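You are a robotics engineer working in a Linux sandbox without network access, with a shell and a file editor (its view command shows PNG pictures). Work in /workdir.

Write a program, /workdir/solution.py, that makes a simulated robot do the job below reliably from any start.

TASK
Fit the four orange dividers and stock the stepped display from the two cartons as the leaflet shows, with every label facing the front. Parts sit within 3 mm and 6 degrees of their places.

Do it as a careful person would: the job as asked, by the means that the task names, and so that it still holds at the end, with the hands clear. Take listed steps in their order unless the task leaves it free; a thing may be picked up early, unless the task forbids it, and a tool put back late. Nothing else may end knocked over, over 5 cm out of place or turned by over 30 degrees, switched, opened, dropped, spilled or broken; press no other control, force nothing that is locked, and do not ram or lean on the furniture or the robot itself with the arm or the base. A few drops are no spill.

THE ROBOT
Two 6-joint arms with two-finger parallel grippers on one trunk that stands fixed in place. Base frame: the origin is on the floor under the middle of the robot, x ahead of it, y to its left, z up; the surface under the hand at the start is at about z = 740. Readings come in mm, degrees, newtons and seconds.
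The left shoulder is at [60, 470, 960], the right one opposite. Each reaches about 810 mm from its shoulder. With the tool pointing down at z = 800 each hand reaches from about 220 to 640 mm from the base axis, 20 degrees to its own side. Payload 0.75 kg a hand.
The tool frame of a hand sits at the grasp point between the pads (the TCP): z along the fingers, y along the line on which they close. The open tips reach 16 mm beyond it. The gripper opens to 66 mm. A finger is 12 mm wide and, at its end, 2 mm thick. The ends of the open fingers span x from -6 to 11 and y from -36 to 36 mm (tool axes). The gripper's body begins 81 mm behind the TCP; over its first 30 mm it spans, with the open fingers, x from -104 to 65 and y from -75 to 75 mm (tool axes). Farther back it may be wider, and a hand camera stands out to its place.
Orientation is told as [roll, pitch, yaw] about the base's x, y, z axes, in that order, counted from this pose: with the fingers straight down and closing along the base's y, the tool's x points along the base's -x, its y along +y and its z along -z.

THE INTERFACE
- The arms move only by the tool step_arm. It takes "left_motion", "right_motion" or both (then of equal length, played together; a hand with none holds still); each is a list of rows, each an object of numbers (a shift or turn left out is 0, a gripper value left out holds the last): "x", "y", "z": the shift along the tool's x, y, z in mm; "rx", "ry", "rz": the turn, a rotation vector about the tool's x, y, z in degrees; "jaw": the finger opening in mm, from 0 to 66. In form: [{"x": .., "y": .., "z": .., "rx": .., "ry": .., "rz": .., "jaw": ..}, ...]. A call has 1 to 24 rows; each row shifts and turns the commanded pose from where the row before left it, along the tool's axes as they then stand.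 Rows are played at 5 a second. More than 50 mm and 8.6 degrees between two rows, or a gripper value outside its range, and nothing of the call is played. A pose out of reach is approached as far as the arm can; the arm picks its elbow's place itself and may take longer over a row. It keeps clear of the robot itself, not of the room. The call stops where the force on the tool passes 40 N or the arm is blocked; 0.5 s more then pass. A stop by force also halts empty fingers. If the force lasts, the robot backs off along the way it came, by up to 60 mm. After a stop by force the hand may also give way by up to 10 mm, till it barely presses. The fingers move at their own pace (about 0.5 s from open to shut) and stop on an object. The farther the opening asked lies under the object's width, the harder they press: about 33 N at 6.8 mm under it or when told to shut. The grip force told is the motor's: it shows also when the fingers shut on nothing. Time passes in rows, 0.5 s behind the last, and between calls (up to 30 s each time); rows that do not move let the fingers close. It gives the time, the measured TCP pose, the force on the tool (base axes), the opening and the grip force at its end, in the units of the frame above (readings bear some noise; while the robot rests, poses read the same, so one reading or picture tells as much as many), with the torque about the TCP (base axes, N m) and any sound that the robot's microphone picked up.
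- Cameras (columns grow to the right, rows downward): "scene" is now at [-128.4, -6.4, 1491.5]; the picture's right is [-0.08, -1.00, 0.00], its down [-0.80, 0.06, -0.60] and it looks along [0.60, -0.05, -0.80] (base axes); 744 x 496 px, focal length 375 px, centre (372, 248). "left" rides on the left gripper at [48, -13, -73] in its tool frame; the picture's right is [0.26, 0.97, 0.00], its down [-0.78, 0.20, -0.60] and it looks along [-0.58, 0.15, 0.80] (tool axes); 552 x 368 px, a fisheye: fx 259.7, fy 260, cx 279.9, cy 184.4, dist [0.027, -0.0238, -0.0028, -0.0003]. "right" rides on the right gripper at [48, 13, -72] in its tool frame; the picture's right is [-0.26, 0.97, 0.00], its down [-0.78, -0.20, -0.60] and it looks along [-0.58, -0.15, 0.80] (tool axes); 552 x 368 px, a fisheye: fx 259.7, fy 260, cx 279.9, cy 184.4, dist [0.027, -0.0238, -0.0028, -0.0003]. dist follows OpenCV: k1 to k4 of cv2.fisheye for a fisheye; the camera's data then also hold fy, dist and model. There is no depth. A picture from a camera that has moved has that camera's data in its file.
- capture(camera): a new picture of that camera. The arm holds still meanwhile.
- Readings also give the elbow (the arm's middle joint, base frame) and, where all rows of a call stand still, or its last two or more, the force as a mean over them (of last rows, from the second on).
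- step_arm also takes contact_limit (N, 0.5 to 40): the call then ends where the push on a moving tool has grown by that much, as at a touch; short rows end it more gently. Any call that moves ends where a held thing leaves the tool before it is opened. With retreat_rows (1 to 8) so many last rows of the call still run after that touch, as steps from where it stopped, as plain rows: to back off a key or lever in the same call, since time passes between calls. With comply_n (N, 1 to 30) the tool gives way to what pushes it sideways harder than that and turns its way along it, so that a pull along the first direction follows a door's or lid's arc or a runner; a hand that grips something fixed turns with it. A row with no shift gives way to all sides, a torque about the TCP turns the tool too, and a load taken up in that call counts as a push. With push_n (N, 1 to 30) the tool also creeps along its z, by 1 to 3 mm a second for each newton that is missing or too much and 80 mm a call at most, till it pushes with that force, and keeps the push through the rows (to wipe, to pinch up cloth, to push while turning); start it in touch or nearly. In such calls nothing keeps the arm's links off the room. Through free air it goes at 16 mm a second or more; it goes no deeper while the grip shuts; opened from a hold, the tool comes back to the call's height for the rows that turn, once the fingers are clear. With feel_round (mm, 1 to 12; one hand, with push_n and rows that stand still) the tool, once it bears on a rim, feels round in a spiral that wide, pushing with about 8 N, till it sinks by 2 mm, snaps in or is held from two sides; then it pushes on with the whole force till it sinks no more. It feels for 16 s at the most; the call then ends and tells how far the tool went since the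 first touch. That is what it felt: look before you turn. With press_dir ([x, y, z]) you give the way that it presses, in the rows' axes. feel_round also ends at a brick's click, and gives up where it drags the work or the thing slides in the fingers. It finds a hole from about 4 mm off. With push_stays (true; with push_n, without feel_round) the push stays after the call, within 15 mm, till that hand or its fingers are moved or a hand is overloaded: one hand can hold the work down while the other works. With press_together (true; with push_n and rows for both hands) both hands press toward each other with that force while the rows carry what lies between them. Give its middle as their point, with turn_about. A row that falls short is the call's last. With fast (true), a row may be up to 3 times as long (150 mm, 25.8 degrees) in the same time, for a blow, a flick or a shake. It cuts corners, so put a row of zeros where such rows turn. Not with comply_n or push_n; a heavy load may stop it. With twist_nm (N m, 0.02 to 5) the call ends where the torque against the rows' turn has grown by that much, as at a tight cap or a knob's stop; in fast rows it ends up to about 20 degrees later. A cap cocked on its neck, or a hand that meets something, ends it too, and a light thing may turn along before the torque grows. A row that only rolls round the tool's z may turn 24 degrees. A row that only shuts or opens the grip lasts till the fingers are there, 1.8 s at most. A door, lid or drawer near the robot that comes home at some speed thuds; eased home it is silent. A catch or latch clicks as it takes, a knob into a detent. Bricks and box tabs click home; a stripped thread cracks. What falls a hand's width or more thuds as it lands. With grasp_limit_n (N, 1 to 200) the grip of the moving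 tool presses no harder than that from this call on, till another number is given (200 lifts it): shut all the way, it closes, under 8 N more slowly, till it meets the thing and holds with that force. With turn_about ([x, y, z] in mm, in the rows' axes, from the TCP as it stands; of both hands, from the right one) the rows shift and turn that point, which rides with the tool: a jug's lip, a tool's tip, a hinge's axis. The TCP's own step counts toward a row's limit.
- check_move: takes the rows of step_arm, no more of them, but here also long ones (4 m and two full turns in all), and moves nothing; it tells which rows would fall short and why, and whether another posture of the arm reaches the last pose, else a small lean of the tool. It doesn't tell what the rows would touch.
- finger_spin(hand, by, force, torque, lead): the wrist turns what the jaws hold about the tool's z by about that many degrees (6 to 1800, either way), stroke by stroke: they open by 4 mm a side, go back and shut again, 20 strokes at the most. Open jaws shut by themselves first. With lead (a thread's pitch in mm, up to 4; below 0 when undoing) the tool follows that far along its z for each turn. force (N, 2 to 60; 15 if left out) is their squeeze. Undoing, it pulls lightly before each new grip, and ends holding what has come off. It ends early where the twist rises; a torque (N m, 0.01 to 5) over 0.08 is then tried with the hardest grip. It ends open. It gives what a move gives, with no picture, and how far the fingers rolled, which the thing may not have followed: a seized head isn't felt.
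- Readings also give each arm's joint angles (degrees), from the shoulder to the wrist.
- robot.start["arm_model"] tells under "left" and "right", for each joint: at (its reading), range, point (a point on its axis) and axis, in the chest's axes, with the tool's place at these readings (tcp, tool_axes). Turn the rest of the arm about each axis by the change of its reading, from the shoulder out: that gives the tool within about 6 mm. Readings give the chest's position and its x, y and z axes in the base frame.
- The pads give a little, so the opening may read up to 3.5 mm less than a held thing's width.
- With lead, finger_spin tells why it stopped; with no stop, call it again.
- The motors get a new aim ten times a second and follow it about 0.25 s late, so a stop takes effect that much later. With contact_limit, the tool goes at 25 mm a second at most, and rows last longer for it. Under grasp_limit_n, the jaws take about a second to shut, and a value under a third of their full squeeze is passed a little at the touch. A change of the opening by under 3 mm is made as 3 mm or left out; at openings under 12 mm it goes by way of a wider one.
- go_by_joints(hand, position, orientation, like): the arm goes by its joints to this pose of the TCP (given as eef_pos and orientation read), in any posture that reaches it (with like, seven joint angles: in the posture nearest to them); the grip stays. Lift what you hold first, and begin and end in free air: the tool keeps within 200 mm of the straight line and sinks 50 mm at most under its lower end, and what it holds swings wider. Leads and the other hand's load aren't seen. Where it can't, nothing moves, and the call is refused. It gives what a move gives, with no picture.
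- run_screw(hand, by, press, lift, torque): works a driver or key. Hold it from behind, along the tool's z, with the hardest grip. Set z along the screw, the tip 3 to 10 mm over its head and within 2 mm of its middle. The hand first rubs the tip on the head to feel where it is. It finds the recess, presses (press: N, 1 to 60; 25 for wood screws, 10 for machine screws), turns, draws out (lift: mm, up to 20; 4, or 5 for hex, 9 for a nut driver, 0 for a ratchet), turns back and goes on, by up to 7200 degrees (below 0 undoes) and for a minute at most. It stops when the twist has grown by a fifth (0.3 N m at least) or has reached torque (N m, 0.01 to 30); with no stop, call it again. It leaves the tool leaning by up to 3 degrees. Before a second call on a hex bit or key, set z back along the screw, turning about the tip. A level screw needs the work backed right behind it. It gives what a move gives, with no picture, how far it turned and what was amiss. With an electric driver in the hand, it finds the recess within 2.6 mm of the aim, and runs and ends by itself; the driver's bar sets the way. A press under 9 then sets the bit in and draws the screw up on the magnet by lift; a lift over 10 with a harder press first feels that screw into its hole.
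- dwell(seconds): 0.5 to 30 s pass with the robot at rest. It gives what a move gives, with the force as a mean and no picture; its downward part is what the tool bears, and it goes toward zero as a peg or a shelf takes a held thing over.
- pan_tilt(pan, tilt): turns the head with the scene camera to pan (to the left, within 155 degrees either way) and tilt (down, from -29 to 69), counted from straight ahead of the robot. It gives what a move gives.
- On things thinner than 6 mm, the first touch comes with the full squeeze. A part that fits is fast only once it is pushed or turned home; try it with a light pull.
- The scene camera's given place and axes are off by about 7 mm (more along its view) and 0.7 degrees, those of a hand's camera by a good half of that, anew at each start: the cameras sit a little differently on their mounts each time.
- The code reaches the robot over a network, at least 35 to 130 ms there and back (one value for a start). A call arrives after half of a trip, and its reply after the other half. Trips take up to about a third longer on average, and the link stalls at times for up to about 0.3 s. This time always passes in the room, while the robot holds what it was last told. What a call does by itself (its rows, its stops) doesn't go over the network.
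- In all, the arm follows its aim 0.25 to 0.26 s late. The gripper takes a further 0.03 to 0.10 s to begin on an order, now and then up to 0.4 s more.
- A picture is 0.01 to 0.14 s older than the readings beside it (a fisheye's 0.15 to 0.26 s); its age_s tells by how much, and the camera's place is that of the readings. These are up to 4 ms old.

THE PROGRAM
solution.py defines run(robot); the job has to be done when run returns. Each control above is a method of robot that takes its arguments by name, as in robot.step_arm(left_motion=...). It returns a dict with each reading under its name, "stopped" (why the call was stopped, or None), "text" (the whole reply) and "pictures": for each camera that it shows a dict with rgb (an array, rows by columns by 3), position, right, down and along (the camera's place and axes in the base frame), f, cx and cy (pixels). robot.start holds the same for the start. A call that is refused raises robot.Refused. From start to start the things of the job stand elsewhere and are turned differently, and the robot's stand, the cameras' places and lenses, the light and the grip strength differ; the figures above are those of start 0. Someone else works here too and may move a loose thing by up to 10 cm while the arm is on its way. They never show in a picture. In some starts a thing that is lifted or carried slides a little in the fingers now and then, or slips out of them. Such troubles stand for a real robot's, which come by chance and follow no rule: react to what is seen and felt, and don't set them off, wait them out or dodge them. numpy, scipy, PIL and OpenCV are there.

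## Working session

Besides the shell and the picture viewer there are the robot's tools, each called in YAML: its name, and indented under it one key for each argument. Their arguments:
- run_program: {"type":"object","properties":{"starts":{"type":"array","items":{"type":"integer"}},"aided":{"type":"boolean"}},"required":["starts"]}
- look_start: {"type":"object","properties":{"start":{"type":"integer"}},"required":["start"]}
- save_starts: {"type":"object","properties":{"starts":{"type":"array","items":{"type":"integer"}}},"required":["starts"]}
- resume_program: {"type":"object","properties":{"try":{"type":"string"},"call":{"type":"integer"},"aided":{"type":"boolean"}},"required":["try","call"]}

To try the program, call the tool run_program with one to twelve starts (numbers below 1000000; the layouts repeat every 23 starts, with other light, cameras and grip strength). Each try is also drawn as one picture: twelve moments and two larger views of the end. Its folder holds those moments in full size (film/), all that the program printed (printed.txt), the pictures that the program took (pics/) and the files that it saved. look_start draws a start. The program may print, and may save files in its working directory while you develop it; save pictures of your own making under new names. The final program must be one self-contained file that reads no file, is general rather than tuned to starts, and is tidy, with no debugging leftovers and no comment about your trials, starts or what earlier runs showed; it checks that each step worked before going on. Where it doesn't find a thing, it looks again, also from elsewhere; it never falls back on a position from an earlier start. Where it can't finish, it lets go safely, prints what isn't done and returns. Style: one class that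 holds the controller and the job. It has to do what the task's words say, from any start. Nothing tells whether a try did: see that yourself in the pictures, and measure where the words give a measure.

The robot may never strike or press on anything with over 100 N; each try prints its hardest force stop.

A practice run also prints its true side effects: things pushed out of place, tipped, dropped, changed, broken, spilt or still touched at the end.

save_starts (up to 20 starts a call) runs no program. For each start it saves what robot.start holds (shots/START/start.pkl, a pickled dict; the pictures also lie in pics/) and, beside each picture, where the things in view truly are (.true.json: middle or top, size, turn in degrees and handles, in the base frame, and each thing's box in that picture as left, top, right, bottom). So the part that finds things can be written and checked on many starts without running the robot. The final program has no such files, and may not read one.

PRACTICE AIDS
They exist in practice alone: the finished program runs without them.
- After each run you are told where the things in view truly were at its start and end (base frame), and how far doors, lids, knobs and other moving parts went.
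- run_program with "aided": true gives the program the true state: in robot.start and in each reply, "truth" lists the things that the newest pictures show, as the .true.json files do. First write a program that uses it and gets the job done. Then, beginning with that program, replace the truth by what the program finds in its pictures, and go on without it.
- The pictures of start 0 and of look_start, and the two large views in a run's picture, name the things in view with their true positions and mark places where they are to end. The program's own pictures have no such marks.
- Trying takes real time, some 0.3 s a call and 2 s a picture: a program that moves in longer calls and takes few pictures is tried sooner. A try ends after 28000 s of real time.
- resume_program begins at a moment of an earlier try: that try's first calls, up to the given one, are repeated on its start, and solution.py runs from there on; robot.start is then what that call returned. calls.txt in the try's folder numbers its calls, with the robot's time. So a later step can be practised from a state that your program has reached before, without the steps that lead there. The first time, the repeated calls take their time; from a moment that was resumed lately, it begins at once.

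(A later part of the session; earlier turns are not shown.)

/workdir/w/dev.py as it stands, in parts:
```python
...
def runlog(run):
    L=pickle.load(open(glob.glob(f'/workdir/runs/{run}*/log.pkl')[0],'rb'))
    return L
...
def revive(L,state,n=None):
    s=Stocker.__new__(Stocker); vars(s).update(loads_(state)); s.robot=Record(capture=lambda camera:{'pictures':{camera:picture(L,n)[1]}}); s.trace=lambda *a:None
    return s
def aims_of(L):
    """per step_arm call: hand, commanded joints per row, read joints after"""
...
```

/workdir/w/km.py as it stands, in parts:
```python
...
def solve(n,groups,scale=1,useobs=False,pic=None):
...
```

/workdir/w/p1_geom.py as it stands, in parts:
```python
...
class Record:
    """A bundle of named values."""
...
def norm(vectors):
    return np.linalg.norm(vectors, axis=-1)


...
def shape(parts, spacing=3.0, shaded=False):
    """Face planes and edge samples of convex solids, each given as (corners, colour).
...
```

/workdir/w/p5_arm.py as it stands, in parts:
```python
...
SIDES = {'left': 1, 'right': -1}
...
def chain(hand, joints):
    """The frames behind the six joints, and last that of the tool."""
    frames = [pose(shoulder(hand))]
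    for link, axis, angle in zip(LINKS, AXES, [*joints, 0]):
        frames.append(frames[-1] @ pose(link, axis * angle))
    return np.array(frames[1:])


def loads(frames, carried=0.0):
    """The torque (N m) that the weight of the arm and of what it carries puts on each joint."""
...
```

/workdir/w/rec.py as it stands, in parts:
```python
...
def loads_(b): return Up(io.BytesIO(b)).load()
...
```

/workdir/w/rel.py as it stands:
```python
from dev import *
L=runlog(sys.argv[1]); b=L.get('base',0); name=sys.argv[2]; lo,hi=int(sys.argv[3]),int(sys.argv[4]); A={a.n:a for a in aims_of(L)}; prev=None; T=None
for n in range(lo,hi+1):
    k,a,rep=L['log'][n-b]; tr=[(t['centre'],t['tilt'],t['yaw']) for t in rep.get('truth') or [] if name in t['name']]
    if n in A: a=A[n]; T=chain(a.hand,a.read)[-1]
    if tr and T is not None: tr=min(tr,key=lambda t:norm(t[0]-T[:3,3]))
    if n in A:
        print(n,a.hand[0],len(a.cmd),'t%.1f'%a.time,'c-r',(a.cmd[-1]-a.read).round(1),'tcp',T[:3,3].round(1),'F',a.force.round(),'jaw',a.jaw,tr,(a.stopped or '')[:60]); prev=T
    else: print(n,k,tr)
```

View /workdir/w/a.png

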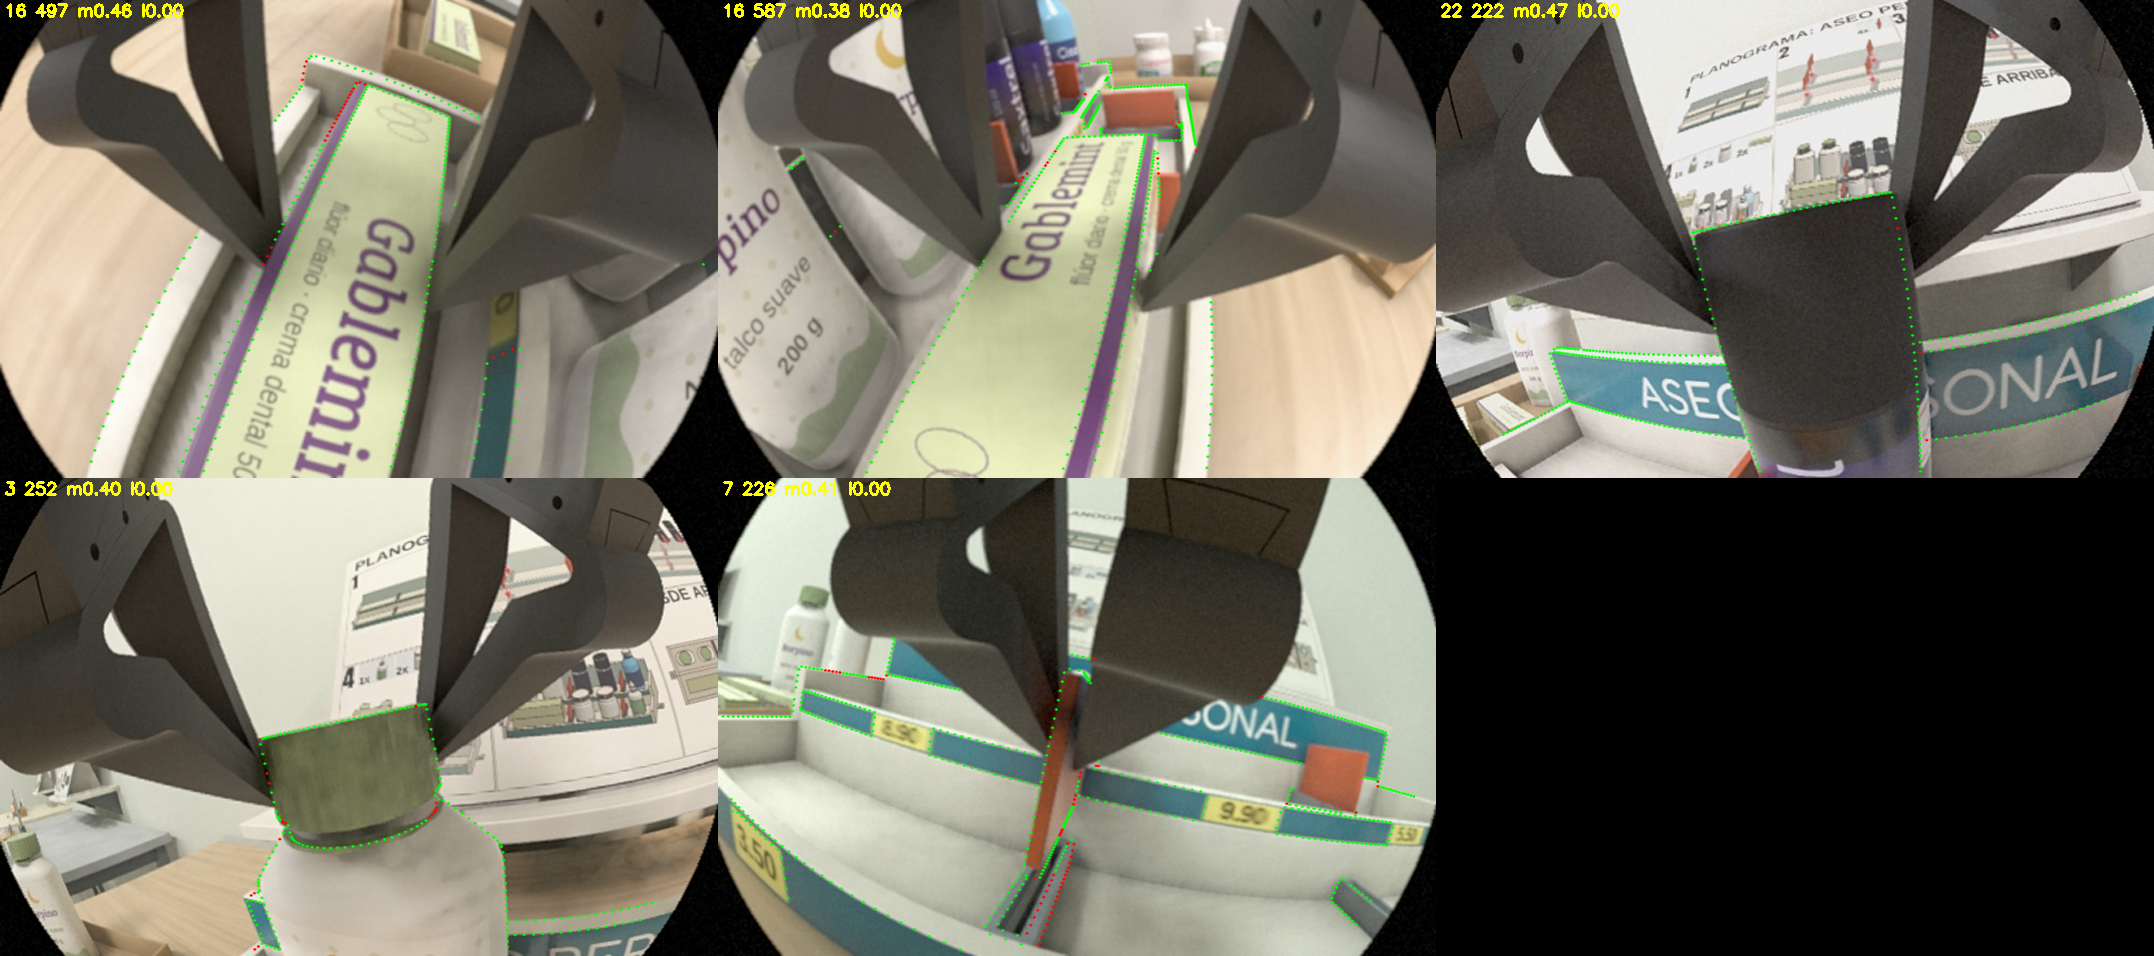

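```bash
cd /workdir/w; export OMP_NUM_THREADS=1 OPENBLAS_NUM_THREADS=1; grep -n "" ../runs/017_start7/printed.txt | grep -A8 "#214 look" | cut -c1-190;  grep -n "" ../runs/017_start3/printed.txt | grep -A20 "#261 leg" | cut -c1-190; python3 rel.py 017_start3 talc 269 281;  python3 ev.py draw "[(7,214),(7,217),(7,221),(7,222),(7,226),(3,268),(3,269),(3,273),(3,276)]" 130
```

```text
80:   #214 look divider True m 0.50 l 0.00 true-est [5.2 0.8 0.5] yaw 0.1 tilt 0 z0 748 
81:#214 leg divider left pitch 53 az 0 [-18.   0.  37.] to [560.  33. 753.] True 2.3 t 488
82:   #218 look divider True m 0.37 l 0.00 true-est [ 5.1  0.2 -0.1] yaw -0.4 tilt 0 z0 748 
83:     reach [ 1.2  0.3 -0.3]
84:      skew [-0.  -0.5  0. ]   #222 held jaw 3.0 m 0.32 moved [ 0.1 -0.6  0.1 -1.2  0.  -0.3] lean 0.3 true-est [ 5.   0.1 -0. ] yaw -1.5 tilt 0 z0 748
85:   #226 held jaw 3.0 m 0.41 moved [-0.3 -0.1  0.1 -0.2 -0.5 -0.7] lean 0.1 true-est [ 4.7 -1.6 -0.2] yaw -1.3 tilt 1 z0 782
86:     hop [  1.1   3.8 -11.3] [-0.1  0.2  0.3]
87:     hop [ -1.4   0.5 -11.3] [0.1 0.7 0.1]
88:     hop [ -1.2   0.3 -11. ] [-0.   0.6 -0. ]
83:#261 leg talc right pitch 53 az 39 [ -3.67  -3.08 160.61] to [652. -18. 785.] True 1.3 t 531
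84:   #264 look talc True m 0.38 l 0.49 true-est [-3.8 -2.2  1.8] yaw 0.5 tilt 0 z0 786 OFF [ 2.2 -0.4 -0.2  0.7]
85:     reach [1.  0.4 0.2]
86:      skew [-0.1  0.1 -0. ]   #268 held jaw 42.4 m 0.37 moved [ 0.5  0.  -0.8 -0.4 -0.   0.2] lean 0.4 true-est [-2.9 -1.8  1.7] yaw 0.3 tilt 0 z0 786
87:time: 592.2
88:left_eef_pos: [316.2, 580.6, 1045.4]
89:left_orientation: [-6.4, -0.5, 3.6]
90:left_wrist_force: [0.5, 0.3, 1.2]
91:left_wrist_torque: [0.04, 0.02, 0.01]
92:left_grip_width: 65.9
93:left_finger_force: 0.1
94:left_joint angles: [-27.6, -13.8, 0.0, 107.9, 6.0, 88.0, -24.4]
95:left_elbow: [48.0, 464.0, 1265.8]
96:right_eef_pos: [642.2, -30.6, 947.2]
97:right_orientation: [2.5, -50.1, 37.6]
98:right_wrist_force: [-4.8,
99:Looking again: the right arm stopped: stopped in row 6 (right hand): the force on the tool passed its limit at 40 N (the readings are from after the stop); the commanded pose is now the m
100:   #273 held jaw 42.4 m 0.36 moved [-1.2  0.   1.3  0.4 -0.7  0.3] lean 0.8 true-est [-1.3 -1.8  1.3] yaw 1.0 tilt 3 z0 799
101:     hop [-0.9 -0.4  0.3] [-0.   0.2 -0.1]
102:   #276 held jaw 42.4 m 0.41 moved [ 0.4  0.2  0.2 -0.   0.   0.1] lean 0.2 true-est [-1.1 -1.6  2. ] yaw 0.4 tilt 3 z0 785
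103:     miss [-0.3 -0.5 -0.8]
269 r 6 t592.2 c-r [-0.1 -6.   1.8  0.6 -1.1 -0.8] tcp [642.2 -30.6 947.2] F [-5. -3. -1.] jaw 42.4 ([641.0, -27.0, 870.0], 0, -89.0) stopped in row 6 (right hand): the force on the tool passed 
270 r 5 t593.8 c-r [ 0.1 -7.8  1.4  0.8 -1.  -1.1] tcp [637.  -33.4 977.8] F [ 4.  2. -5.] jaw 42.4 ([637.0, -28.0, 901.0], 2, -89.0) 
271 r 5 t595.7 c-r [-0.1 -6.6  1.3  0.7 -1.2 -0.8] tcp [642.2 -32.6 984.2] F [ 2.  2. -3.] jaw 42.4 ([644.0, -25.0, 907.0], 4, -89.0) 
272 r 6 t597.5 c-r [-0.2 -6.   1.6  1.1 -1.2 -1.2] tcp [650.8 -28.2 962.4] F [-7. -4. -2.] jaw 42.4 ([653.0, -22.0, 885.0], 3, -89.0) 
273 capture ([653.0, -22.0, 885.0], 3, -89.0)
274 r 6 t599.6 c-r [-0.1 -6.3  3.2  1.  -2.  -1.2] tcp [652.1 -26.7 948.7] F [1. 1. 0.] jaw 42.4 ([654.0, -21.0, 872.0], 3, -89.0) 
275 r 1 t600.4 c-r [-0.1 -6.4  3.4  1.1 -2.1 -1.2] tcp [652.1 -26.7 948.2] F [ 1.  0. -0.] jaw 42.4 ([654.0, -21.0, 871.0], 3, -89.0) 
276 capture ([654.0, -21.0, 871.0], 3, -89.0)
277 r 3 t602.1 c-r [-0.1 -6.3  2.7  1.  -1.1 -1.2] tcp [652.6 -26.4 946.8] F [-2. -0.  0.] jaw 65.9 ([660.0, -19.0, 871.0], 2, -89.0) 
278 r 9 t604.5 c-r [-0.2 -6.2  0.2  0.9 -0.1 -1.1] tcp [618.2 -53.9 987.8] F [9. 6. 0.] jaw 65.9 ([658.0, -18.0, 870.0], 0, -89.0) 
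279 r 22 t609.5 c-r [-3.7 -2.2 -0.6  2.9  0.8 -3.9] tcp [ 315.2 -589.5 1046.3] F [ 4. -2.  1.] jaw 65.9 ([658.0, -18.0, 870.0], 0, -89.0) 
280 go_by_joints ([658.0, -18.0, 870.0], 0, -89.0)
281 capture ([658.0, -18.0, 870.0], 0, -89.0)
```

View /workdir/w/a.png

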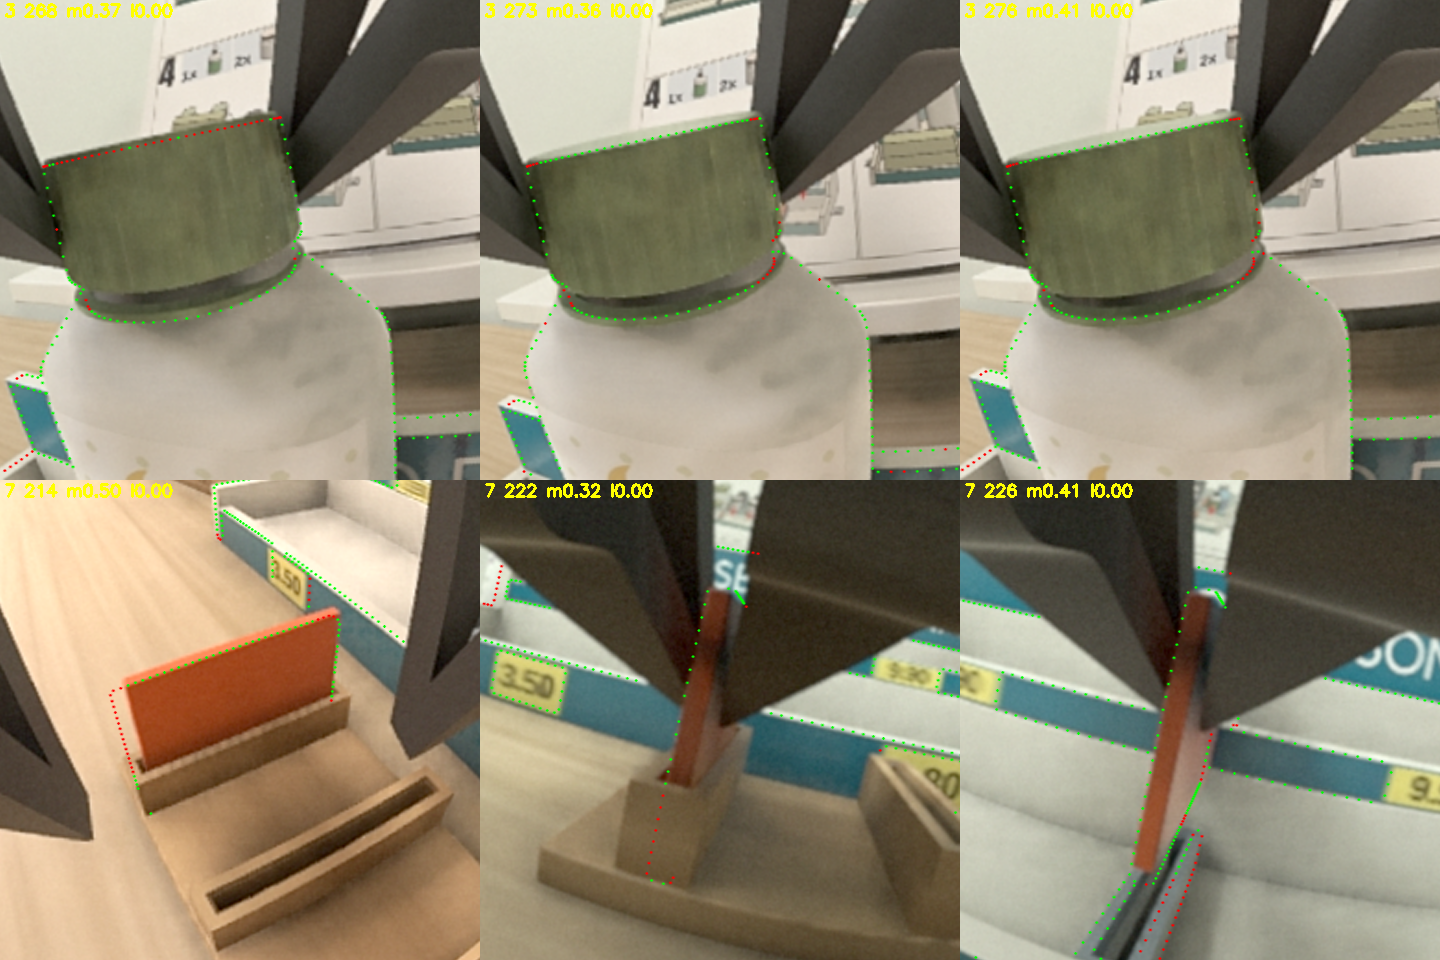

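```bash
cd /workdir/w; export OMP_NUM_THREADS=1 OPENBLAS_NUM_THREADS=1; python3 - <<'E'
from dev import *
L=runlog('017_start3'); A={a.n:a for a in aims_of(L)}
for n in (267,269): print(n,A[n].read,A[n].force); print(A[n].cmd.round(1)[-7:])
print(L['log'][269][2]['text'][-700:])
# largest forces by elbow angle over all four runs
R=[]
for r in (3,7,16,22):
    L=runlog('017_start%d'%r); R+=[(a.read[2],norm(a.force),a.read[4]) for a in aims_of(L)]
R=np.array(R)
for lo,hi in ((15,22),(22,25),(25,28),(28,32),(32,40),(40,60),(60,150)):
    m=(R[:,0]>=lo)&(R[:,0]<hi); print(lo,hi,m.sum(),np.percentile(R[m,1],[50,90,100]).round() if m.any() else '')
E
grep -n "" ../runs/017_start3/printed.txt | grep -B24 -m1 "does not come to rest" | cut -c1-150
```

```text
267 [35.71 55.51 36.95  7.11 34.93 -7.1 ] [-4.1 -2.5 -0.8]
[[35.9 54.6 38.6  7.5 33.6 -7.4]
 [35.9 54.6 38.6  7.5 33.6 -7.4]
 [35.9 54.6 38.6  7.5 33.6 -7.4]
 [35.9 54.6 38.6  7.5 33.6 -7.4]
 [35.9 54.6 38.6  7.5 33.6 -7.4]
 [35.9 54.6 38.6  7.5 33.6 -7.4]
 [35.9 54.6 38.6  7.5 33.6 -7.4]]
269 [36.03 53.49 39.38  6.13 37.24 -5.9 ] [-4.8 -2.9 -1.1]
[[35.9 54.3 37.2  7.  34.9 -7. ]
 [35.9 54.2 35.9  6.8 36.2 -6.8]
 [35.9 54.5 34.4  6.7 37.6 -6.6]
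 [35.9 50.6 37.8  6.7 36.8 -6.6]
 [35.9 49.  39.6  6.8 36.3 -6.7]
 [35.9 47.5 41.2  6.8 36.2 -6.7]]
.0, 1265.8]
right_eef_pos: [642.2, -30.6, 947.2]
right_orientation: [2.5, -50.1, 37.6]
right_wrist_force: [-4.8, -2.9, -1.1]
right_wrist_torque: [0.04, -0.06, -0.03]
right_grip_width: 42.4
right_finger_force: 17.2
right_joint angles: [36.0, 53.6, 0.0, 39.2, 6.1, 37.3, -5.9]
right_elbow: [283.9, -307.0, 1090.0]
right joints allow a turn about the tool's z of: [180.0, -170.0]
chest position: [0.1, 0.1, 960.0]
chest axes: [[1.0, 0.0, 0.0], [0.0, 1.0, 0.0], [0.0, 0.0, 1.0]]
head pan, tilt: [0.0, 44.1]
stops so far: 1, the hardest at 40 N
stopped in row 6 (right hand): the force on the tool passed its limit at 40 N (the readings are from after the stop); the commanded pose is now the measured one
15 22 0 
22 25 0 
25 28 2 [ 6.  9. 10.]
28 32 42 [ 7. 12. 13.]
32 40 379 [ 7. 12. 36.]
40 60 1199 [ 5. 11. 24.]
60 150 1594 [ 5.  8. 31.]
170:   #382 look talc False m 0.24 l 0.08 true-est [-4.9 -2.7  0.9] yaw 140.7 tilt 0 z0 744 
171:   #385 look talc True m 0.39 l 0.88 true-est [-4.6 -4.1  4.7] yaw -0.0 tilt 0 z0 744 
172:#385 leg talc left pitch 45 az -20 [ -3.99   1.45 161.24] to [653.  69. 785.] True 0.8 t 733
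173:   #388 look talc True m 0.44 l 0.34 true-est [-5.7 -3.2  3.4] yaw -0.1 tilt 0 z0 744 
174:     reach [1.3 1.6 0.4]
175:     reach [-0.4  0.4 -0. ]
176:      skew [-0.1 -0.2  0. ]   #393 held jaw 42.6 m 0.51 moved [ 0.1 -0.2  0.3 -0.5  0.   0.1] lean 0.6 true-est [-4.9 -3.2  3.7] yaw 0.6 tilt 0 z0
177:   #398 held jaw 42.6 m 0.36 moved [-0.2  0.2  0.5  0.1  0.1 -0.2] lean 0.7 true-est [-5.8 -3.3  3.9] yaw -0.3 tilt 1 z0 797
178:     hop [ 1.2 -2.6  4.4] [-0.2 -0.3 -0.3]
179:     hop [ 3.  -1.8  4.3] [-0.1 -0.6 -0. ]
180:     hop [ 0.8 -1.6  1.2] [-0.2 -0.1  0.2]
181:     hop [2.  0.6 4.5] [-0.2 -0.2 -0. ]
182:     hop [ 4.2 -0.9  4.5] [-0.1 -0.5  0.1]
183:     hop [1.6 0.2 4.1] [ 0.  -0.2 -0.1]
184:     hop [ 0.7 -0.5  3.9] [-0.1 -0.2 -0.2]
185:     hop [ 2.7 -2.1  3.9] [-0.3 -0.6 -0. ]
186:     hop [ 2.1 -3.3  3.9] [-0.6 -0.5 -0. ]
187:     hop [ 1.6 -1.8  3.8] [-0.3 -0.3  0.1]
188:     hop [ 1.4 -2.5  3.6] [-0.5 -0.3  0. ]
189:     hop [ 2.8 -1.4  4.1] [-0.3 -0.4  0.3]
190:     hop [ 3.1 -2.9  3.9] [-0.5 -0.5 -0. ]
191:     hop [ 1.4 -1.8  4.1] [-0.2 -0.1  0. ]
192:     hop [ 3.7 -1.6  4.3] [-0.2 -0.7 -0.1]
193:     hop [ 0.9 -2.6  3.7] [-0.7 -0.1  0.2]
194:Looking again: the left arm does not come to rest over the place.
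```

```bash
cd /workdir/w; export OMP_NUM_THREADS=1 OPENBLAS_NUM_THREADS=1; python3 - <<'E'
from dev import *
L=runlog('017_start3'); A={a.n:a for a in aims_of(L)}
for n in range(396,408):
    if n in A:
        a=A[n]; tr=[(t['centre'],t['tilt']) for t in L['log'][n][2]['truth'] if 'talc' in t['name'] and t['centre'][1]>40]
        print(n,'read',a.read.round(1),'c-r',(a.cmd[-1]-a.read).round(1),'F',a.force.round(),tr)
print(A[404].cmd.round(1))
for n in sorted(L['states']):
    if 380<n<470: s=revive(L,L['states'][n]); print(n,s.arms['left'].bias,s.arms['right'].bias)
print(s.errors[4:19],s.errors[19:])
E
```

```text
396 read [-36.4  48.2  38.2  11.8  51.2 -25.2] c-r [-0.1  0.5 -0.9  1.1 -0.5 -0.5] F [ 1. -2.  0.] [([639.0, 71.0, 912.0], 0)]
397 read [-36.4  52.3  36.2  12.1  49.8 -26. ] c-r [ 0.   0.5 -1.4  1.  -0.5 -0.1] F [-9.  7. -3.] [([645.0, 66.0, 881.0], 1)]
399 read [-36.1  51.6  39.7  12.4  46.5 -26.6] c-r [ 0.  -1.7 -0.7  0.8 -0.2  0.1] F [12. -9. -1.] [([647.0, 68.0, 870.0], 0)]
400 read [-36.1  51.5  39.9  11.8  46.6 -26.1] c-r [-0.1 -0.9 -1.3  1.1 -0.1 -0.1] F [11. -8. -1.] [([645.0, 67.0, 870.0], 0)]
401 read [-36.1  51.4  39.6  12.1  46.5 -25.9] c-r [-0.1  0.6 -1.5  1.1  0.1 -0.3] F [-6.  6. -2.] [([647.0, 67.0, 873.0], 0)]
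402 read [-36.4  52.   39.1  12.4  46.7 -26.5] c-r [ 0.1  0.6 -0.9  0.8 -0.   0.2] F [-9.  7. -2.] [([646.0, 65.0, 870.0], 0)]
403 read [-36.3  51.1  40.6  12.1  46.1 -26.3] c-r [ 0.1  0.2 -2.5  0.8  0.6  0.1] F [ 7. -5. -1.] [([644.0, 66.0, 870.0], 0)]
404 read [-36.3  51.6  39.7  12.3  46.2 -26.6] c-r [ 0.2  1.  -1.6  0.7  0.8  0.5] F [-2.  2.  2.] [([645.0, 66.0, 870.0], 1)]
405 read [-36.2  51.8  39.3  12.4  46.5 -26.5] c-r [ 0.2  0.9 -1.2  0.5  0.8  0.6] F [ 2. -2.  5.] [([645.0, 67.0, 871.0], 2)]
406 read [-36.1  51.8  39.   11.8  47.1 -25.9] c-r [ 0.1  0.4 -0.9  1.   0.3  0.1] F [-2.  0.  2.] [([643.0, 68.0, 871.0], 3)]
407 read [-36.2  51.8  39.1  12.2  47.2 -26. ] c-r [ 0.1  0.  -1.   0.9  0.1  0.1] F [ 4. -4.  1.] [([644.0, 69.0, 871.0], 2)]
[[-36.1  51.9  37.6  12.7  47.8 -25.9]
 [-36.1  52.4  36.6  12.4  48.5 -25.4]
 [-36.1  52.6  35.5  12.2  49.2 -25.1]
 [-36.1  52.6  37.5  12.6  47.7 -25.6]
 [-36.1  52.7  38.1  13.   47.  -26.1]
 [-36.1  52.7  38.1  13.   47.  -26.1]
 [-36.1  52.7  38.1  13.   47.  -26.1]]
385 [-0.24  0.15 -0.68  1.13 -0.11 -0.68] [-0.02 -0.18 -1.92  0.21  0.92 -0.1 ]
394 [-0.11  0.43 -0.71  0.88  0.13 -0.46] [-0.02 -0.18 -1.92  0.21  0.92 -0.1 ]
415 [-0.02  1.   -2.    0.37  1.52  0.26] [-0.02 -0.18 -1.92  0.21  0.92 -0.1 ]
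425 [-0.08  0.23 -1.15  0.81  0.23 -0.22] [-0.02 -0.18 -1.92  0.21  0.92 -0.1 ]
439 [-0.28  0.18 -1.08  0.91 -0.06 -0.2 ] [-0.13 -0.91 -0.21  0.27 -0.53 -0.08]
445 [-0.19  0.34 -1.05  1.29  0.14 -0.56] [-0.13 -0.91 -0.21  0.27 -0.53 -0.08]
454 [-0.    0.3  -0.84  0.78  0.33 -0.07] [-0.13 -0.91 -0.21  0.27 -0.53 -0.08]
[-1.24  0.57 -0.53  4.32 -0.78  2.32  0.02  0.05  0.26 -4.24 -3.65 -0.82 -0.4  -0.69 -0.34] [ 0.51  1.11 -0.75 -1.45 -0.16 -0.17 -0.06 -0.01 -0.11 -3.2  -2.    0.48 -0.05 -0.82  0.31]
```

```bash
cd /workdir/w; export OMP_NUM_THREADS=1 OPENBLAS_NUM_THREADS=1; cat > sagfit.py <<'E'
from dev import *
rows=[]
for run in sys.argv[1:]:
    L=runlog(run); A=aims_of(L); held={}
    # which thing is held at each call: from the looks
    ev=[(k['n'],k['hand'],loads_(k['state'])['things'][k['index']].shape.name) for k in L['looks'] if k['kind']=='held' and k['args'][0]]
    cur={h:None for h in SIDES}; prev={}; lost={h:False for h in SIDES}
    for a in A:
        for n,h,name in ev:
            if n==a.n-1 and h==a.hand: cur[h]=(name,a.jaw)
        if cur[a.hand] and abs(a.jaw-cur[a.hand][1])>3: cur[a.hand]=None
        if a.stopped: lost[a.hand]=True
        if lost[a.hand]: continue
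        if a.hand in prev and len(a.cmd)>3 and np.abs(a.cmd[-1]-a.cmd[-3]).max()<1e-6:
            C=np.vstack([prev[a.hand].cmd[-1],a.cmd]); d=np.zeros(6)
            for j in range(6):
                k=len(C)-1
                while k>0 and abs(C[k,j]-C[k-1,j])<1e-6: k-=1
                sg=np.sign(C[k,j]-C[k-1,j]) if k else 0; e=k
                while k>0 and (C[k,j]-C[k-1,j])*sg>-0.02: k-=1
                d[j]=sg if abs(C[e,j]-C[k,j])>(1,4.5,3,1.5,1.5,1.5)[j] else 0
            F=chain(a.hand,a.read); t=loads(F); p=loads(F,1.0)-t
            rows.append(Record(run=run,hand=a.hand,off=a.cmd[-1]-a.read,d=d,t=t,p=p,name=cur[a.hand][0] if cur[a.hand] else ''))
        prev[a.hand]=a
kinds=['talc','can','gel','tub','glue','toothpaste']
for j in (1,2,4,3,0,5):
    R=[r for r in rows if r.d[j]]; y=np.array([r.off[j] for r in R])
    Xm=np.array([[1,r.t[j],r.d[j],r.d[j]*abs(r.t[j])]+[r.p[j]*(r.name==k) for k in kinds] for r in R]); w=np.ones(len(y))
    for _ in range(8): c=np.linalg.solve(Xm.T@(Xm*w[:,None])+1e-3*np.eye(10),Xm.T@(w*y)); e=y-Xm@c; w=1/(1+(e/.5)**2)
    print('q%d n %d'%(j+1,len(y)),c[:4].round(3),dict(zip(kinds,c[4:].round(2).tolist())),'mad %.2f'%(1.48*np.median(abs(e))),'tau',np.percentile(Xm[:,1],[5,95]).round(1))
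    print('    by arm',[ '%.2f/%.2f'%(np.median(e[m]),np.median((e*Xm[:,2])[m])) for run in sys.argv[1:] for h in SIDES if (m:=np.array([r.run==run and r.hand==h for r in R])).any()])
print({k:sum(r.name==k for r in rows) for k in kinds})
E
python3 sagfit.py 017_start3 017_start7 017_start16 017_start22
```

```text
q2 n 539 [ 1.03 -0.2   0.22  0.08] {'talc': -0.1, 'can': -0.15, 'gel': -0.26, 'tub': 0.27, 'glue': 0.02, 'toothpaste': -0.01} mad 0.35 tau [5.8 9.3]
    by arm ['0.19/0.19', '-0.48/-0.44', '-0.22/-0.02', '-0.12/-0.07', '0.22/0.11', '0.15/-0.02', '-0.20/-0.06', '0.09/-0.03']
q3 n 630 [-0.   -0.02  1.03 -0.2 ] {'talc': -0.81, 'can': -0.01, 'gel': 0.23, 'tub': -0.95, 'glue': -0.3, 'toothpaste': 0.46} mad 0.51 tau [2.6 3.6]
    by arm ['-0.44/0.39', '0.81/-0.25', '0.31/0.08', '0.21/-0.18', '-0.24/-0.05', '-0.10/-0.02', '0.21/-0.10', '-0.05/0.04']
q5 n 1151 [-0.04 -0.39  0.19  0.15] {'talc': 1.56, 'can': 0.81, 'gel': -0.79, 'tub': 3.05, 'glue': 2.37, 'toothpaste': -2.54} mad 0.40 tau [-0.1  0.5]
    by arm ['0.13/-0.06', '-0.38/0.08', '0.02/-0.01', '-0.21/0.05', '0.08/-0.01', '-0.04/0.02', '-0.15/0.12', '0.03/-0.04']
q4 n 578 [ 0.12 -0.42  0.22 -0.59] {'talc': -11.23, 'can': -1.34, 'gel': -7.36, 'tub': 8.51, 'glue': -11.8, 'toothpaste': 5.08} mad 0.62 tau [-0.4  0.3]
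    by arm ['0.51/0.22', '-0.24/0.06', '-0.14/-0.18', '-0.14/0.11', '0.27/0.03', '-0.38/-0.02', '0.54/-0.01', '-0.51/-0.10']
q1 n 571 [-0.03  0.    0.11  0.  ] {'talc': 0.0, 'can': 0.0, 'gel': 0.0, 'tub': 0.0, 'glue': 0.0, 'toothpaste': 0.0} mad 0.16 tau [0. 0.]
    by arm ['-0.04/-0.06', '0.08/0.01', '-0.08/0.02', '-0.03/0.00', '-0.07/0.02', '0.12/-0.01', '-0.08/-0.00', '0.08/0.01']
q6 n 754 [ -0.04  16.63   0.23 -17.28] {'talc': 0.0, 'can': 0.0, 'gel': 0.0, 'tub': -0.0, 'glue': 0.0, 'toothpaste': -0.0} mad 0.36 tau [-0.  0.]
    by arm ['-0.04/0.04', '0.15/0.16', '-0.20/0.07', '0.04/-0.10', '-0.09/0.01', '0.18/-0.02', '-0.18/-0.14', '0.37/0.02']
{'talc': 270, 'can': 91, 'gel': 16, 'tub': 145, 'glue': 18, 'toothpaste': 202}
```

```bash
cd /workdir/w; export OMP_NUM_THREADS=1 OPENBLAS_NUM_THREADS=1; python3 rel.py 017_start3 talc 262 270;  python3 rel.py 017_start3 talc 341 345; sed -n '/269/,+0p' ../runs/017_start3/calls.txt | head -5 | cut -c1-300; ls ../runs/017_start3 ../runs/017_start3/film
```

```text
262 r 8 t580.1 c-r [-0.  -2.4  1.9  0.8 -1.7 -0.7] tcp [ 619.6  -57.2 1021.7] F [10.  8.  1.] jaw 65.9 ([651.0, -22.0, 870.0], 0, -89.0) 
263 r 7 t582.1 c-r [ 0.  -0.5  1.4  0.5 -1.2 -0.5] tcp [619.2 -57.5 972.1] F [-1. -1.  1.] jaw 65.9 ([651.0, -22.0, 870.0], 0, -89.0) 
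264 capture ([651.0, -22.0, 870.0], 0, -89.0)
265 r 5 t584.5 c-r [ 0.3 -0.5  1.2 -0.2 -1.5  0.2] tcp [632.8 -43.6 968. ] F [-8. -7. -1.] jaw 65.9 ([651.0, -22.0, 870.0], 0, -89.0) 
266 r 8 t586.7 c-r [ 0.2 -0.7  1.2  0.2 -1.1 -0.2] tcp [652.2 -27.3 947.2] F [-10.  -8.  -0.] jaw 65.9 ([651.0, -22.0, 870.0], 0, -89.0) 
267 r 7 t589.7 c-r [ 0.2 -0.9  1.7  0.4 -1.3 -0.3] tcp [652.4 -26.7 947.2] F [-4. -2. -1.] jaw 42.4 ([651.0, -22.0, 870.0], 0, -89.0) 
268 capture ([651.0, -22.0, 870.0], 0, -89.0)
269 r 6 t592.2 c-r [-0.1 -6.   1.8  0.6 -1.1 -0.8] tcp [642.2 -30.6 947.2] F [-5. -3. -1.] jaw 42.4 ([641.0, -27.0, 870.0], 0, -89.0) stopped in row 6 (right hand): the force on the tool passed 
270 r 5 t593.8 c-r [ 0.1 -7.8  1.4  0.8 -1.  -1.1] tcp [637.  -33.4 977.8] F [ 4.  2. -5.] jaw 42.4 ([637.0, -28.0, 901.0], 2, -89.0) 
341 r 6 t736.4 c-r [ 0.3 -5.2  0.6 -0.6 -0.4 -0.2] tcp [648.1 -27.7 946.4] F [-10.  -7.  -1.] jaw 65.5 ([649.0, -22.0, 870.0], 0, -90.0) 
342 r 7 t739.4 c-r [ 0.3 -5.4  0.8 -0.6 -0.1 -0.3] tcp [649.2 -27.4 946.6] F [1. 0. 3.] jaw 42.4 ([650.0, -22.0, 870.0], 0, -90.0) 
343 capture ([650.0, -22.0, 870.0], 0, -90.0)
344 r 6 t741.5 c-r [  0.3 -10.2   0.8  -1.    0.4  -0.1] tcp [641.3 -30.7 947.2] F [29. 21. -4.] jaw 42.4 ([640.0, -26.0, 870.0], 1, -90.0) 
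345 r 9 t744.6 c-r [ 0.2 -7.9  0.8 -0.9 -1.   0.1] tcp [639.3 -30.3 984.1] F [ 1.  2. -6.] jaw 42.4 ([641.0, -24.0, 907.0], 2, -89.0) 
269 592.2 s step_arm
581 1269.7 s step_arm
../runs/017_start3:
calls.txt
film
film.png
log.pkl
pics
printed.txt
solution.py

../runs/017_start3/film:
00_0s.png
01_59s.png
02_144s.png
03_261s.png
04_392s.png
05_610s.png
06_948s.png
07_1162s.png
08_1309s.png
09_1575s.png
10_2148s.png
11_2436s.png
```

```bash
cd /workdir/w; export OMP_NUM_THREADS=1 OPENBLAS_NUM_THREADS=1; python3 - <<'E'
from dev import *
for r in (3,7,16,22):
    L=runlog('017_start%d'%r); A=aims_of(L); out=[]
    for a in A:
        if len(a.cmd)>3 and norm(a.force)>15: print(r,a.n,a.hand,'q',a.read.round()[1:3],'dq2',np.diff(a.cmd[-5:,1]).round(1),'c-r',(a.cmd[-1]-a.read).round(1)[1:3],'F',a.force.round(),L['log'][a.n][2][a.hand+'_wrist_torque'])
L=runlog('017_start3'); A={a.n:a for a in aims_of(L)}
for n in (342,344,345): print(n,A[n].read.round(1)); print((A[n].cmd-A[342].cmd[-1]).round(1)[:,1:5].T)
E
```

```text
3 87 right q [63. 46.] dq2 [0.5 0.  0. ] c-r [-0.6  1.6] F [-16. -13.   8.] [-0.08, 0.08, 0.04]
3 157 right q [53. 57.] dq2 [0.5 0.5 0.  0. ] c-r [-0.5  1.1] F [-13.  -6.   5.] [0.0, -0.13, 0.03]
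3 344 right q [53. 40.] dq2 [-0.2 -2.  -1.  -1. ] c-r [-10.2   0.8] F [29. 21. -4.] [0.18, -0.19, 0.0]
3 348 right q [55. 37.] dq2 [0.2 0.3 0.  0. ] c-r [-7.7  2.2] F [13.  9. -1.] [-0.18, 0.18, -0.02]
3 358 right q [55. 38.] dq2 [0.2 0.3 0.  0. ] c-r [-7.5  1.3] F [12.  8. -3.] [-0.11, 0.1, 0.02]
3 632 left q [51. 41.] dq2 [-0.   0.1  0.   0. ] c-r [-1.4 -1.4] F [ 14. -10.  -2.] [0.05, 0.14, -0.01]
3 635 left q [51. 39.] dq2 [-0.   0.1  0.   0. ] c-r [-2.1 -0.3] F [ 12. -10.  -2.] [0.03, 0.14, 0.05]
3 658 left q [49. 38.] dq2 [0. 0. 0.] c-r [-2.6  0.8] F [14. -9. -1.] [0.01, 0.17, 0.02]
7 89 left q [62. 41.] dq2 [0.7 0.4 0.  0. ] c-r [2.1 1.7] F [-3.  2. 17.] [-0.07, 0.06, 0.08]
7 90 left q [63. 40.] dq2 [0.4 0.4 0.  0. ] c-r [1.5 2.6] F [ 0. -1. 16.] [-0.01, 0.11, 0.07]
7 91 left q [62. 41.] dq2 [0.7 0.4 0.  0. ] c-r [1.7 2.3] F [ 0. -1. 16.] [-0.02, 0.12, 0.07]
7 92 left q [63. 41.] dq2 [0.4 0.4 0.  0. ] c-r [1.6 2.5] F [ 2. -3. 16.] [-0.05, 0.13, 0.06]
7 93 left q [62. 41.] dq2 [0.4 0.4 0.  0. ] c-r [2.  1.6] F [ 5. -6. 14.] [-0.05, 0.11, 0.1]
7 94 left q [63. 41.] dq2 [0.4 0.4 0.  0. ] c-r [1.6 1.5] F [-4.  2. 15.] [0.01, 0.11, 0.09]
7 97 left q [63. 40.] dq2 [0.4 0.4 0.  0. ] c-r [1.8 2. ] F [-2.  3. 16.] [0.01, 0.11, 0.08]
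7 99 left q [63. 40.] dq2 [0.7 0.4 0.  0. ] c-r [1.5 2.2] F [ 0.  1. 16.] [0.06, 0.1, 0.15]
7 100 left q [63. 39.] dq2 [0.4 0.4 0.  0. ] c-r [1.4 2.3] F [ 0.  0. 15.] [0.04, 0.09, 0.16]
7 178 left q [68. 40.] dq2 [0.3 0.3 0.  0. ] c-r [-0.4  1.8] F [-12.  10.   6.] [0.16, 0.08, 0.03]
7 228 left q [56. 64.] dq2 [0.5 0.5 0.  0. ] c-r [0.5 0.6] F [-12.  11.  10.] [0.12, 0.09, 0.12]
7 237 left q [57. 64.] dq2 [0.4 0.4 0.  0. ] c-r [0.8 0.4] F [-19.  17.  17.] [0.4, 0.07, 0.09]
7 238 left q [56. 65.] dq2 [0.5 0.5 0.  0. ] c-r [0.3 0.5] F [-10.  10.   8.] [0.04, 0.0, 0.02]
7 239 left q [57. 64.] dq2 [0.4 0.4 0.  0. ] c-r [1.  0.3] F [-19.  18.  18.] [0.44, 0.19, 0.13]
7 241 left q [57. 64.] dq2 [0.4 0.4 0.  0. ] c-r [1.  0.5] F [-14.  11.  13.] [0.33, 0.18, 0.09]
7 289 left q [58. 63.] dq2 [0.3 0.3 0.  0. ] c-r [0.3 0.1] F [-10.  10.   8.] [0.02, 0.01, -0.03]
16 160 right q [68. 40.] dq2 [0.4 0.4 0.  0. ] c-r [0.  0.6] F [-16. -14.   7.] [-0.14, 0.26, -0.01]
16 234 left q [46. 82.] dq2 [0.4 0.4 0.  0. ] c-r [ 1.7 -0.3] F [-15.  10.  17.] [0.3, 0.08, 0.15]
22 90 left q [67. 42.] dq2 [0.4 0.4 0.  0. ] c-r [0.6 1. ] F [-16.  14.  11.] [0.32, -0.15, -0.07]
22 92 left q [67. 42.] dq2 [0.4 0.  0. ] c-r [-0.   0.9] F [-12.  10.   6.] [0.08, 0.22, 0.07]
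22 329 left q [48. 39.] dq2 [-0.  0.  0.  0.] c-r [-2.1 -0.3] F [ 12. -10.  -2.] [0.04, 0.11, 0.03]
342 [36.2 54.1 39.9  4.8 33.1 -4. ]
[[0. 0. 0. 0. 0. 0. 0.]
 [0. 0. 0. 0. 0. 0. 0.]
 [0. 0. 0. 0. 0. 0. 0.]
 [0. 0. 0. 0. 0. 0. 0.]]
344 [36.4 53.3 39.7  4.4 37.2 -3.2]
[[-0.9 -1.5 -1.7 -3.7 -4.7 -5.7]
 [-0.8 -1.9 -3.1 -1.2 -0.6 -0.1]
 [-0.4 -0.5 -0.6 -0.7 -0.7 -0.8]
 [ 0.7  2.   3.2  3.7  4.1  4.6]]
345 [36.2 50.8 38.4  6.  39.1 -5.4]
[[-3.6 -4.  -4.5 -4.9 -5.4 -5.8 -5.8 -5.8 -5.8]
 [ 0.5 -0.3 -0.7 -0.9 -1.2 -1.4 -1.4 -1.4 -1.4]
 [-0.4  0.   0.4  0.6  0.7  0.9  0.9  0.9  0.9]
 [ 3.9  4.2  4.4  4.6  4.9  5.1  5.1  5.1  5.1]]
```

```bash
cd /workdir/w; python3 - <<'E'
from dev import *
L=runlog('017_start3'); rows=L['log'][344][1]['right_motion']
open('../solution.py','w').write('''
ROWS=%r
def run(robot):
    def say(r):
        t=[(t['centre'],t['tilt']) for t in r.get('truth') or [] if 'talc' in t['name'] and abs(t['centre'][1]+20)<30]
        print(r['time'],r['right_joint angles'],r['right_eef_pos'],r['right_wrist_force'],r['right_wrist_torque'],t,r['stopped'])
    for row in ROWS:
        say(robot.step_arm(right_motion=[row]))
        say(robot.dwell(seconds=1.5))
    robot.capture(camera='right'); robot.capture(camera='scene')
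'''%[{k:round(v,3) for k,v in r.items()} for r in rows])
E
cat ../solution.py | head -3 | cut -c1-700
```

```text
ROWS=[{'x': -12.583, 'y': 0.133, 'z': -9.039, 'rx': 0.165, 'ry': -0.91, 'rz': 0.137}, {'x': -10.526, 'y': 0.468, 'z': -7.911, 'rx': -0.024, 'ry': -0.477, 'rz': -0.038}, {'x': -7.33, 'y': 0.353, 'z': -5.522, 'rx': -0.024, 'ry': -0.168, 'rz': -0.025}, {'x': -3.874, 'y': 0.475, 'z': -9.726, 'rx': -0.005, 'ry': 0.348, 'rz': 0.011}, {'x': -3.89, 'y': 0.314, 'z': -6.117, 'rx': -0.007, 'ry': 0.013, 'rz': -0.005}, {'x': -3.897, 'y': 0.317, 'z': -6.114, 'rx': -0.007, 'ry': 0.013, 'rz': -0.005}]
def run(robot):
```

resume_program:
  try: "017_start3"
  call: 343
  aided: true

```text
start 3: the program ran to its end; ended at 758 s after 14 calls; force stops 1, the hardest at 40 N; side effects: st talc1 is still touched; picture: runs/018_start3/film.png
truly, at the start (base frame, mm): shelf divider middle [388.0, -100.0, 772.0], turned -77.0 degrees; shelf divider middle [399.0, -149.0, 772.0], turned -77.0 degrees; shelf divider middle [411.0, -198.0, 772.0], turned -77.0 degrees; shelf divider middle [423.0, -246.0, 772.0], turned -77.0 degrees; baby talc bottle middle [564.0, 376.0, 828.0], turned -34.0 degrees; baby talc bottle middle [599.0, 287.0, 828.0], turned -119.0 degrees; body spray can middle [652.0, -447.0, 808.0], turned -24.0 degrees; body spray can middle [661.0, -537.0, 808.0], turned -129.0 degrees; blue gel bottle middle [577.0, -546.0, 812.0], turned -14.0 degrees; mint toothpaste box middle [497.0, 301.0, 761.0], turned -65.0 degrees; mint toothpaste box middle [427.0, 274.0, 761.0], turned -74.0 degrees; cotton swab tub middle [567.0, -456.0, 787.0], turned -149.0 degrees; cotton swab tub middle [492.0, -555.0, 787.0], turned -44.0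 degrees; school glue bottle middle [483.0, -465.0, 798.0], turned -139.0 degrees; divider rest middle [405.0, -173.0, 752.0], turned -77.0 degrees; shallow carton middle [506.0, 305.0, 757.0], turned -69.0 degrees
truly, at the end (base frame, mm): shelf divider middle [649.0, -69.0, 810.0], turned -90.0 degrees; shelf divider middle [649.0, -227.0, 810.0], turned -90.0 degrees; shelf divider middle [561.0, -68.0, 776.0], turned -90.0 degrees; shelf divider middle [561.0, -227.0, 776.0], turned -90.0 degrees; baby talc bottle middle [564.0, 376.0, 828.0], turned -34.0 degrees; baby talc bottle middle [640.0, -27.0, 904.0], turned -90.0 degrees; body spray can middle [652.0, -447.0, 808.0], turned -24.0 degrees; body spray can middle [661.0, -537.0, 808.0], turned -129.0 degrees; mint toothpaste box middle [497.0, 301.0, 761.0], turned -65.0 degrees; mint toothpaste box middle [427.0, 274.0, 761.0], turned -74.0 degrees; cotton swab tub middle [567.0, -456.0, 787.0], turned -149.0 degrees; cotton swab tub middle [492.0, -555.0, 787.0], turned -44.0 degrees; school glue bottle middle [483.0, -465.0, 798.0], turned -139.0 degrees; leaflet middle [884.0, -100.0, 1013.0], turned -90.0 degrees; divider rest middle [406.0, -170.0, 752.0], turned -78.0 degrees; shallow carton middle [506.0, 305.0, 757.0], turned -69.0 degrees
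740.3 [36.3, 54.3, 0.0, 38.7, 4.2, 35.1, -3.3] [648.0, -28.2, 949.0] [-7.6, -5.0, -3.1] [0.13, -0.07, 0.0] [([648.0, -23.0, 872.0], 1)] None
742.4 [36.3, 54.3, 0.0, 38.5, 4.1, 35.2, -3.3] [647.9, -28.1, 949.7] [-4.6, -3.4, -4.1] [0.11, -0.06, 0.0] [([648.0, -23.0, 873.0], 1)] None
743.2 [36.3, 54.3, 0.0, 37.1, 4.7, 36.5, -3.9] [647.5, -27.0, 957.2] [-5.6, -3.6, -4.0] [0.04, -0.08, -0.01] [([648.0, -22.0, 880.0], 0)] None
745.3 [36.3, 54.3, 0.0, 37.0, 4.7, 36.6, -3.9] [647.5, -26.6, 958.1] [-2.7, -1.9, -4.0] [0.06, -0.06, 0.01] [([648.0, -21.0, 881.0], 0)] None
746.3 [36.3, 54.2, 0.0, 35.7, 4.2, 37.9, -3.3] [648.1, -27.2, 965.4] [7.8, 6.3, -1.7] [-0.09, 0.15, -0.01] [([649.0, -22.0, 889.0], 0)] None
748.4 [36.3, 54.2, 0.0, 35.9, 3.9, 37.5, -3.1] [648.8, -27.6, 965.1] [9.8, 5.7, -1.4] [-0.07, 0.14, 0.04] [([650.0, -22.0, 889.0], 0)] None
749.3 [36.3, 52.5, 0.0, 39.2, 4.3, 36.9, -3.6] [643.4, -30.6, 962.6] [5.3, 3.9, -5.0] [0.07, -0.09, 0.0] [([643.0, -26.0, 886.0], 1)] None
751.4 [36.3, 52.4, 0.0, 39.2, 4.7, 37.2, -3.9] [642.4, -30.1, 963.0] [7.3, 5.0, -4.2] [-0.01, -0.06, 0.0] [([642.0, -26.0, 886.0], 1)] None
752.1 [36.3, 52.0, 0.0, 39.2, 4.7, 37.7, -3.9] [641.3, -30.9, 966.5] [6.3, 4.7, -5.1] [0.09, -0.14, 0.0] [([641.0, -27.0, 890.0], 1)] None
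754.2 [36.3, 51.8, 0.0, 39.2, 4.7, 37.8, -3.9] [641.2, -31.0, 969.2] [5.8, 5.0, -3.3] [0.08, -0.09, 0.0] [([641.0, -26.0, 892.0], 1)] None
755.0 [36.3, 50.7, 0.0, 39.5, 4.7, 38.0, -3.9] [639.9, -31.9, 980.4] [11.9, 9.1, -2.7] [0.12, -0.1, 0.01] [([640.0, -27.0, 904.0], 1)] None
757.1 [36.3, 50.6, 0.0, 39.6, 4.7, 38.0, -3.9] [639.7, -32.0, 980.6] [10.8, 9.0, -2.3] [0.11, -0.1, 0.02] [([640.0, -27.0, 904.0], 1)] None
```

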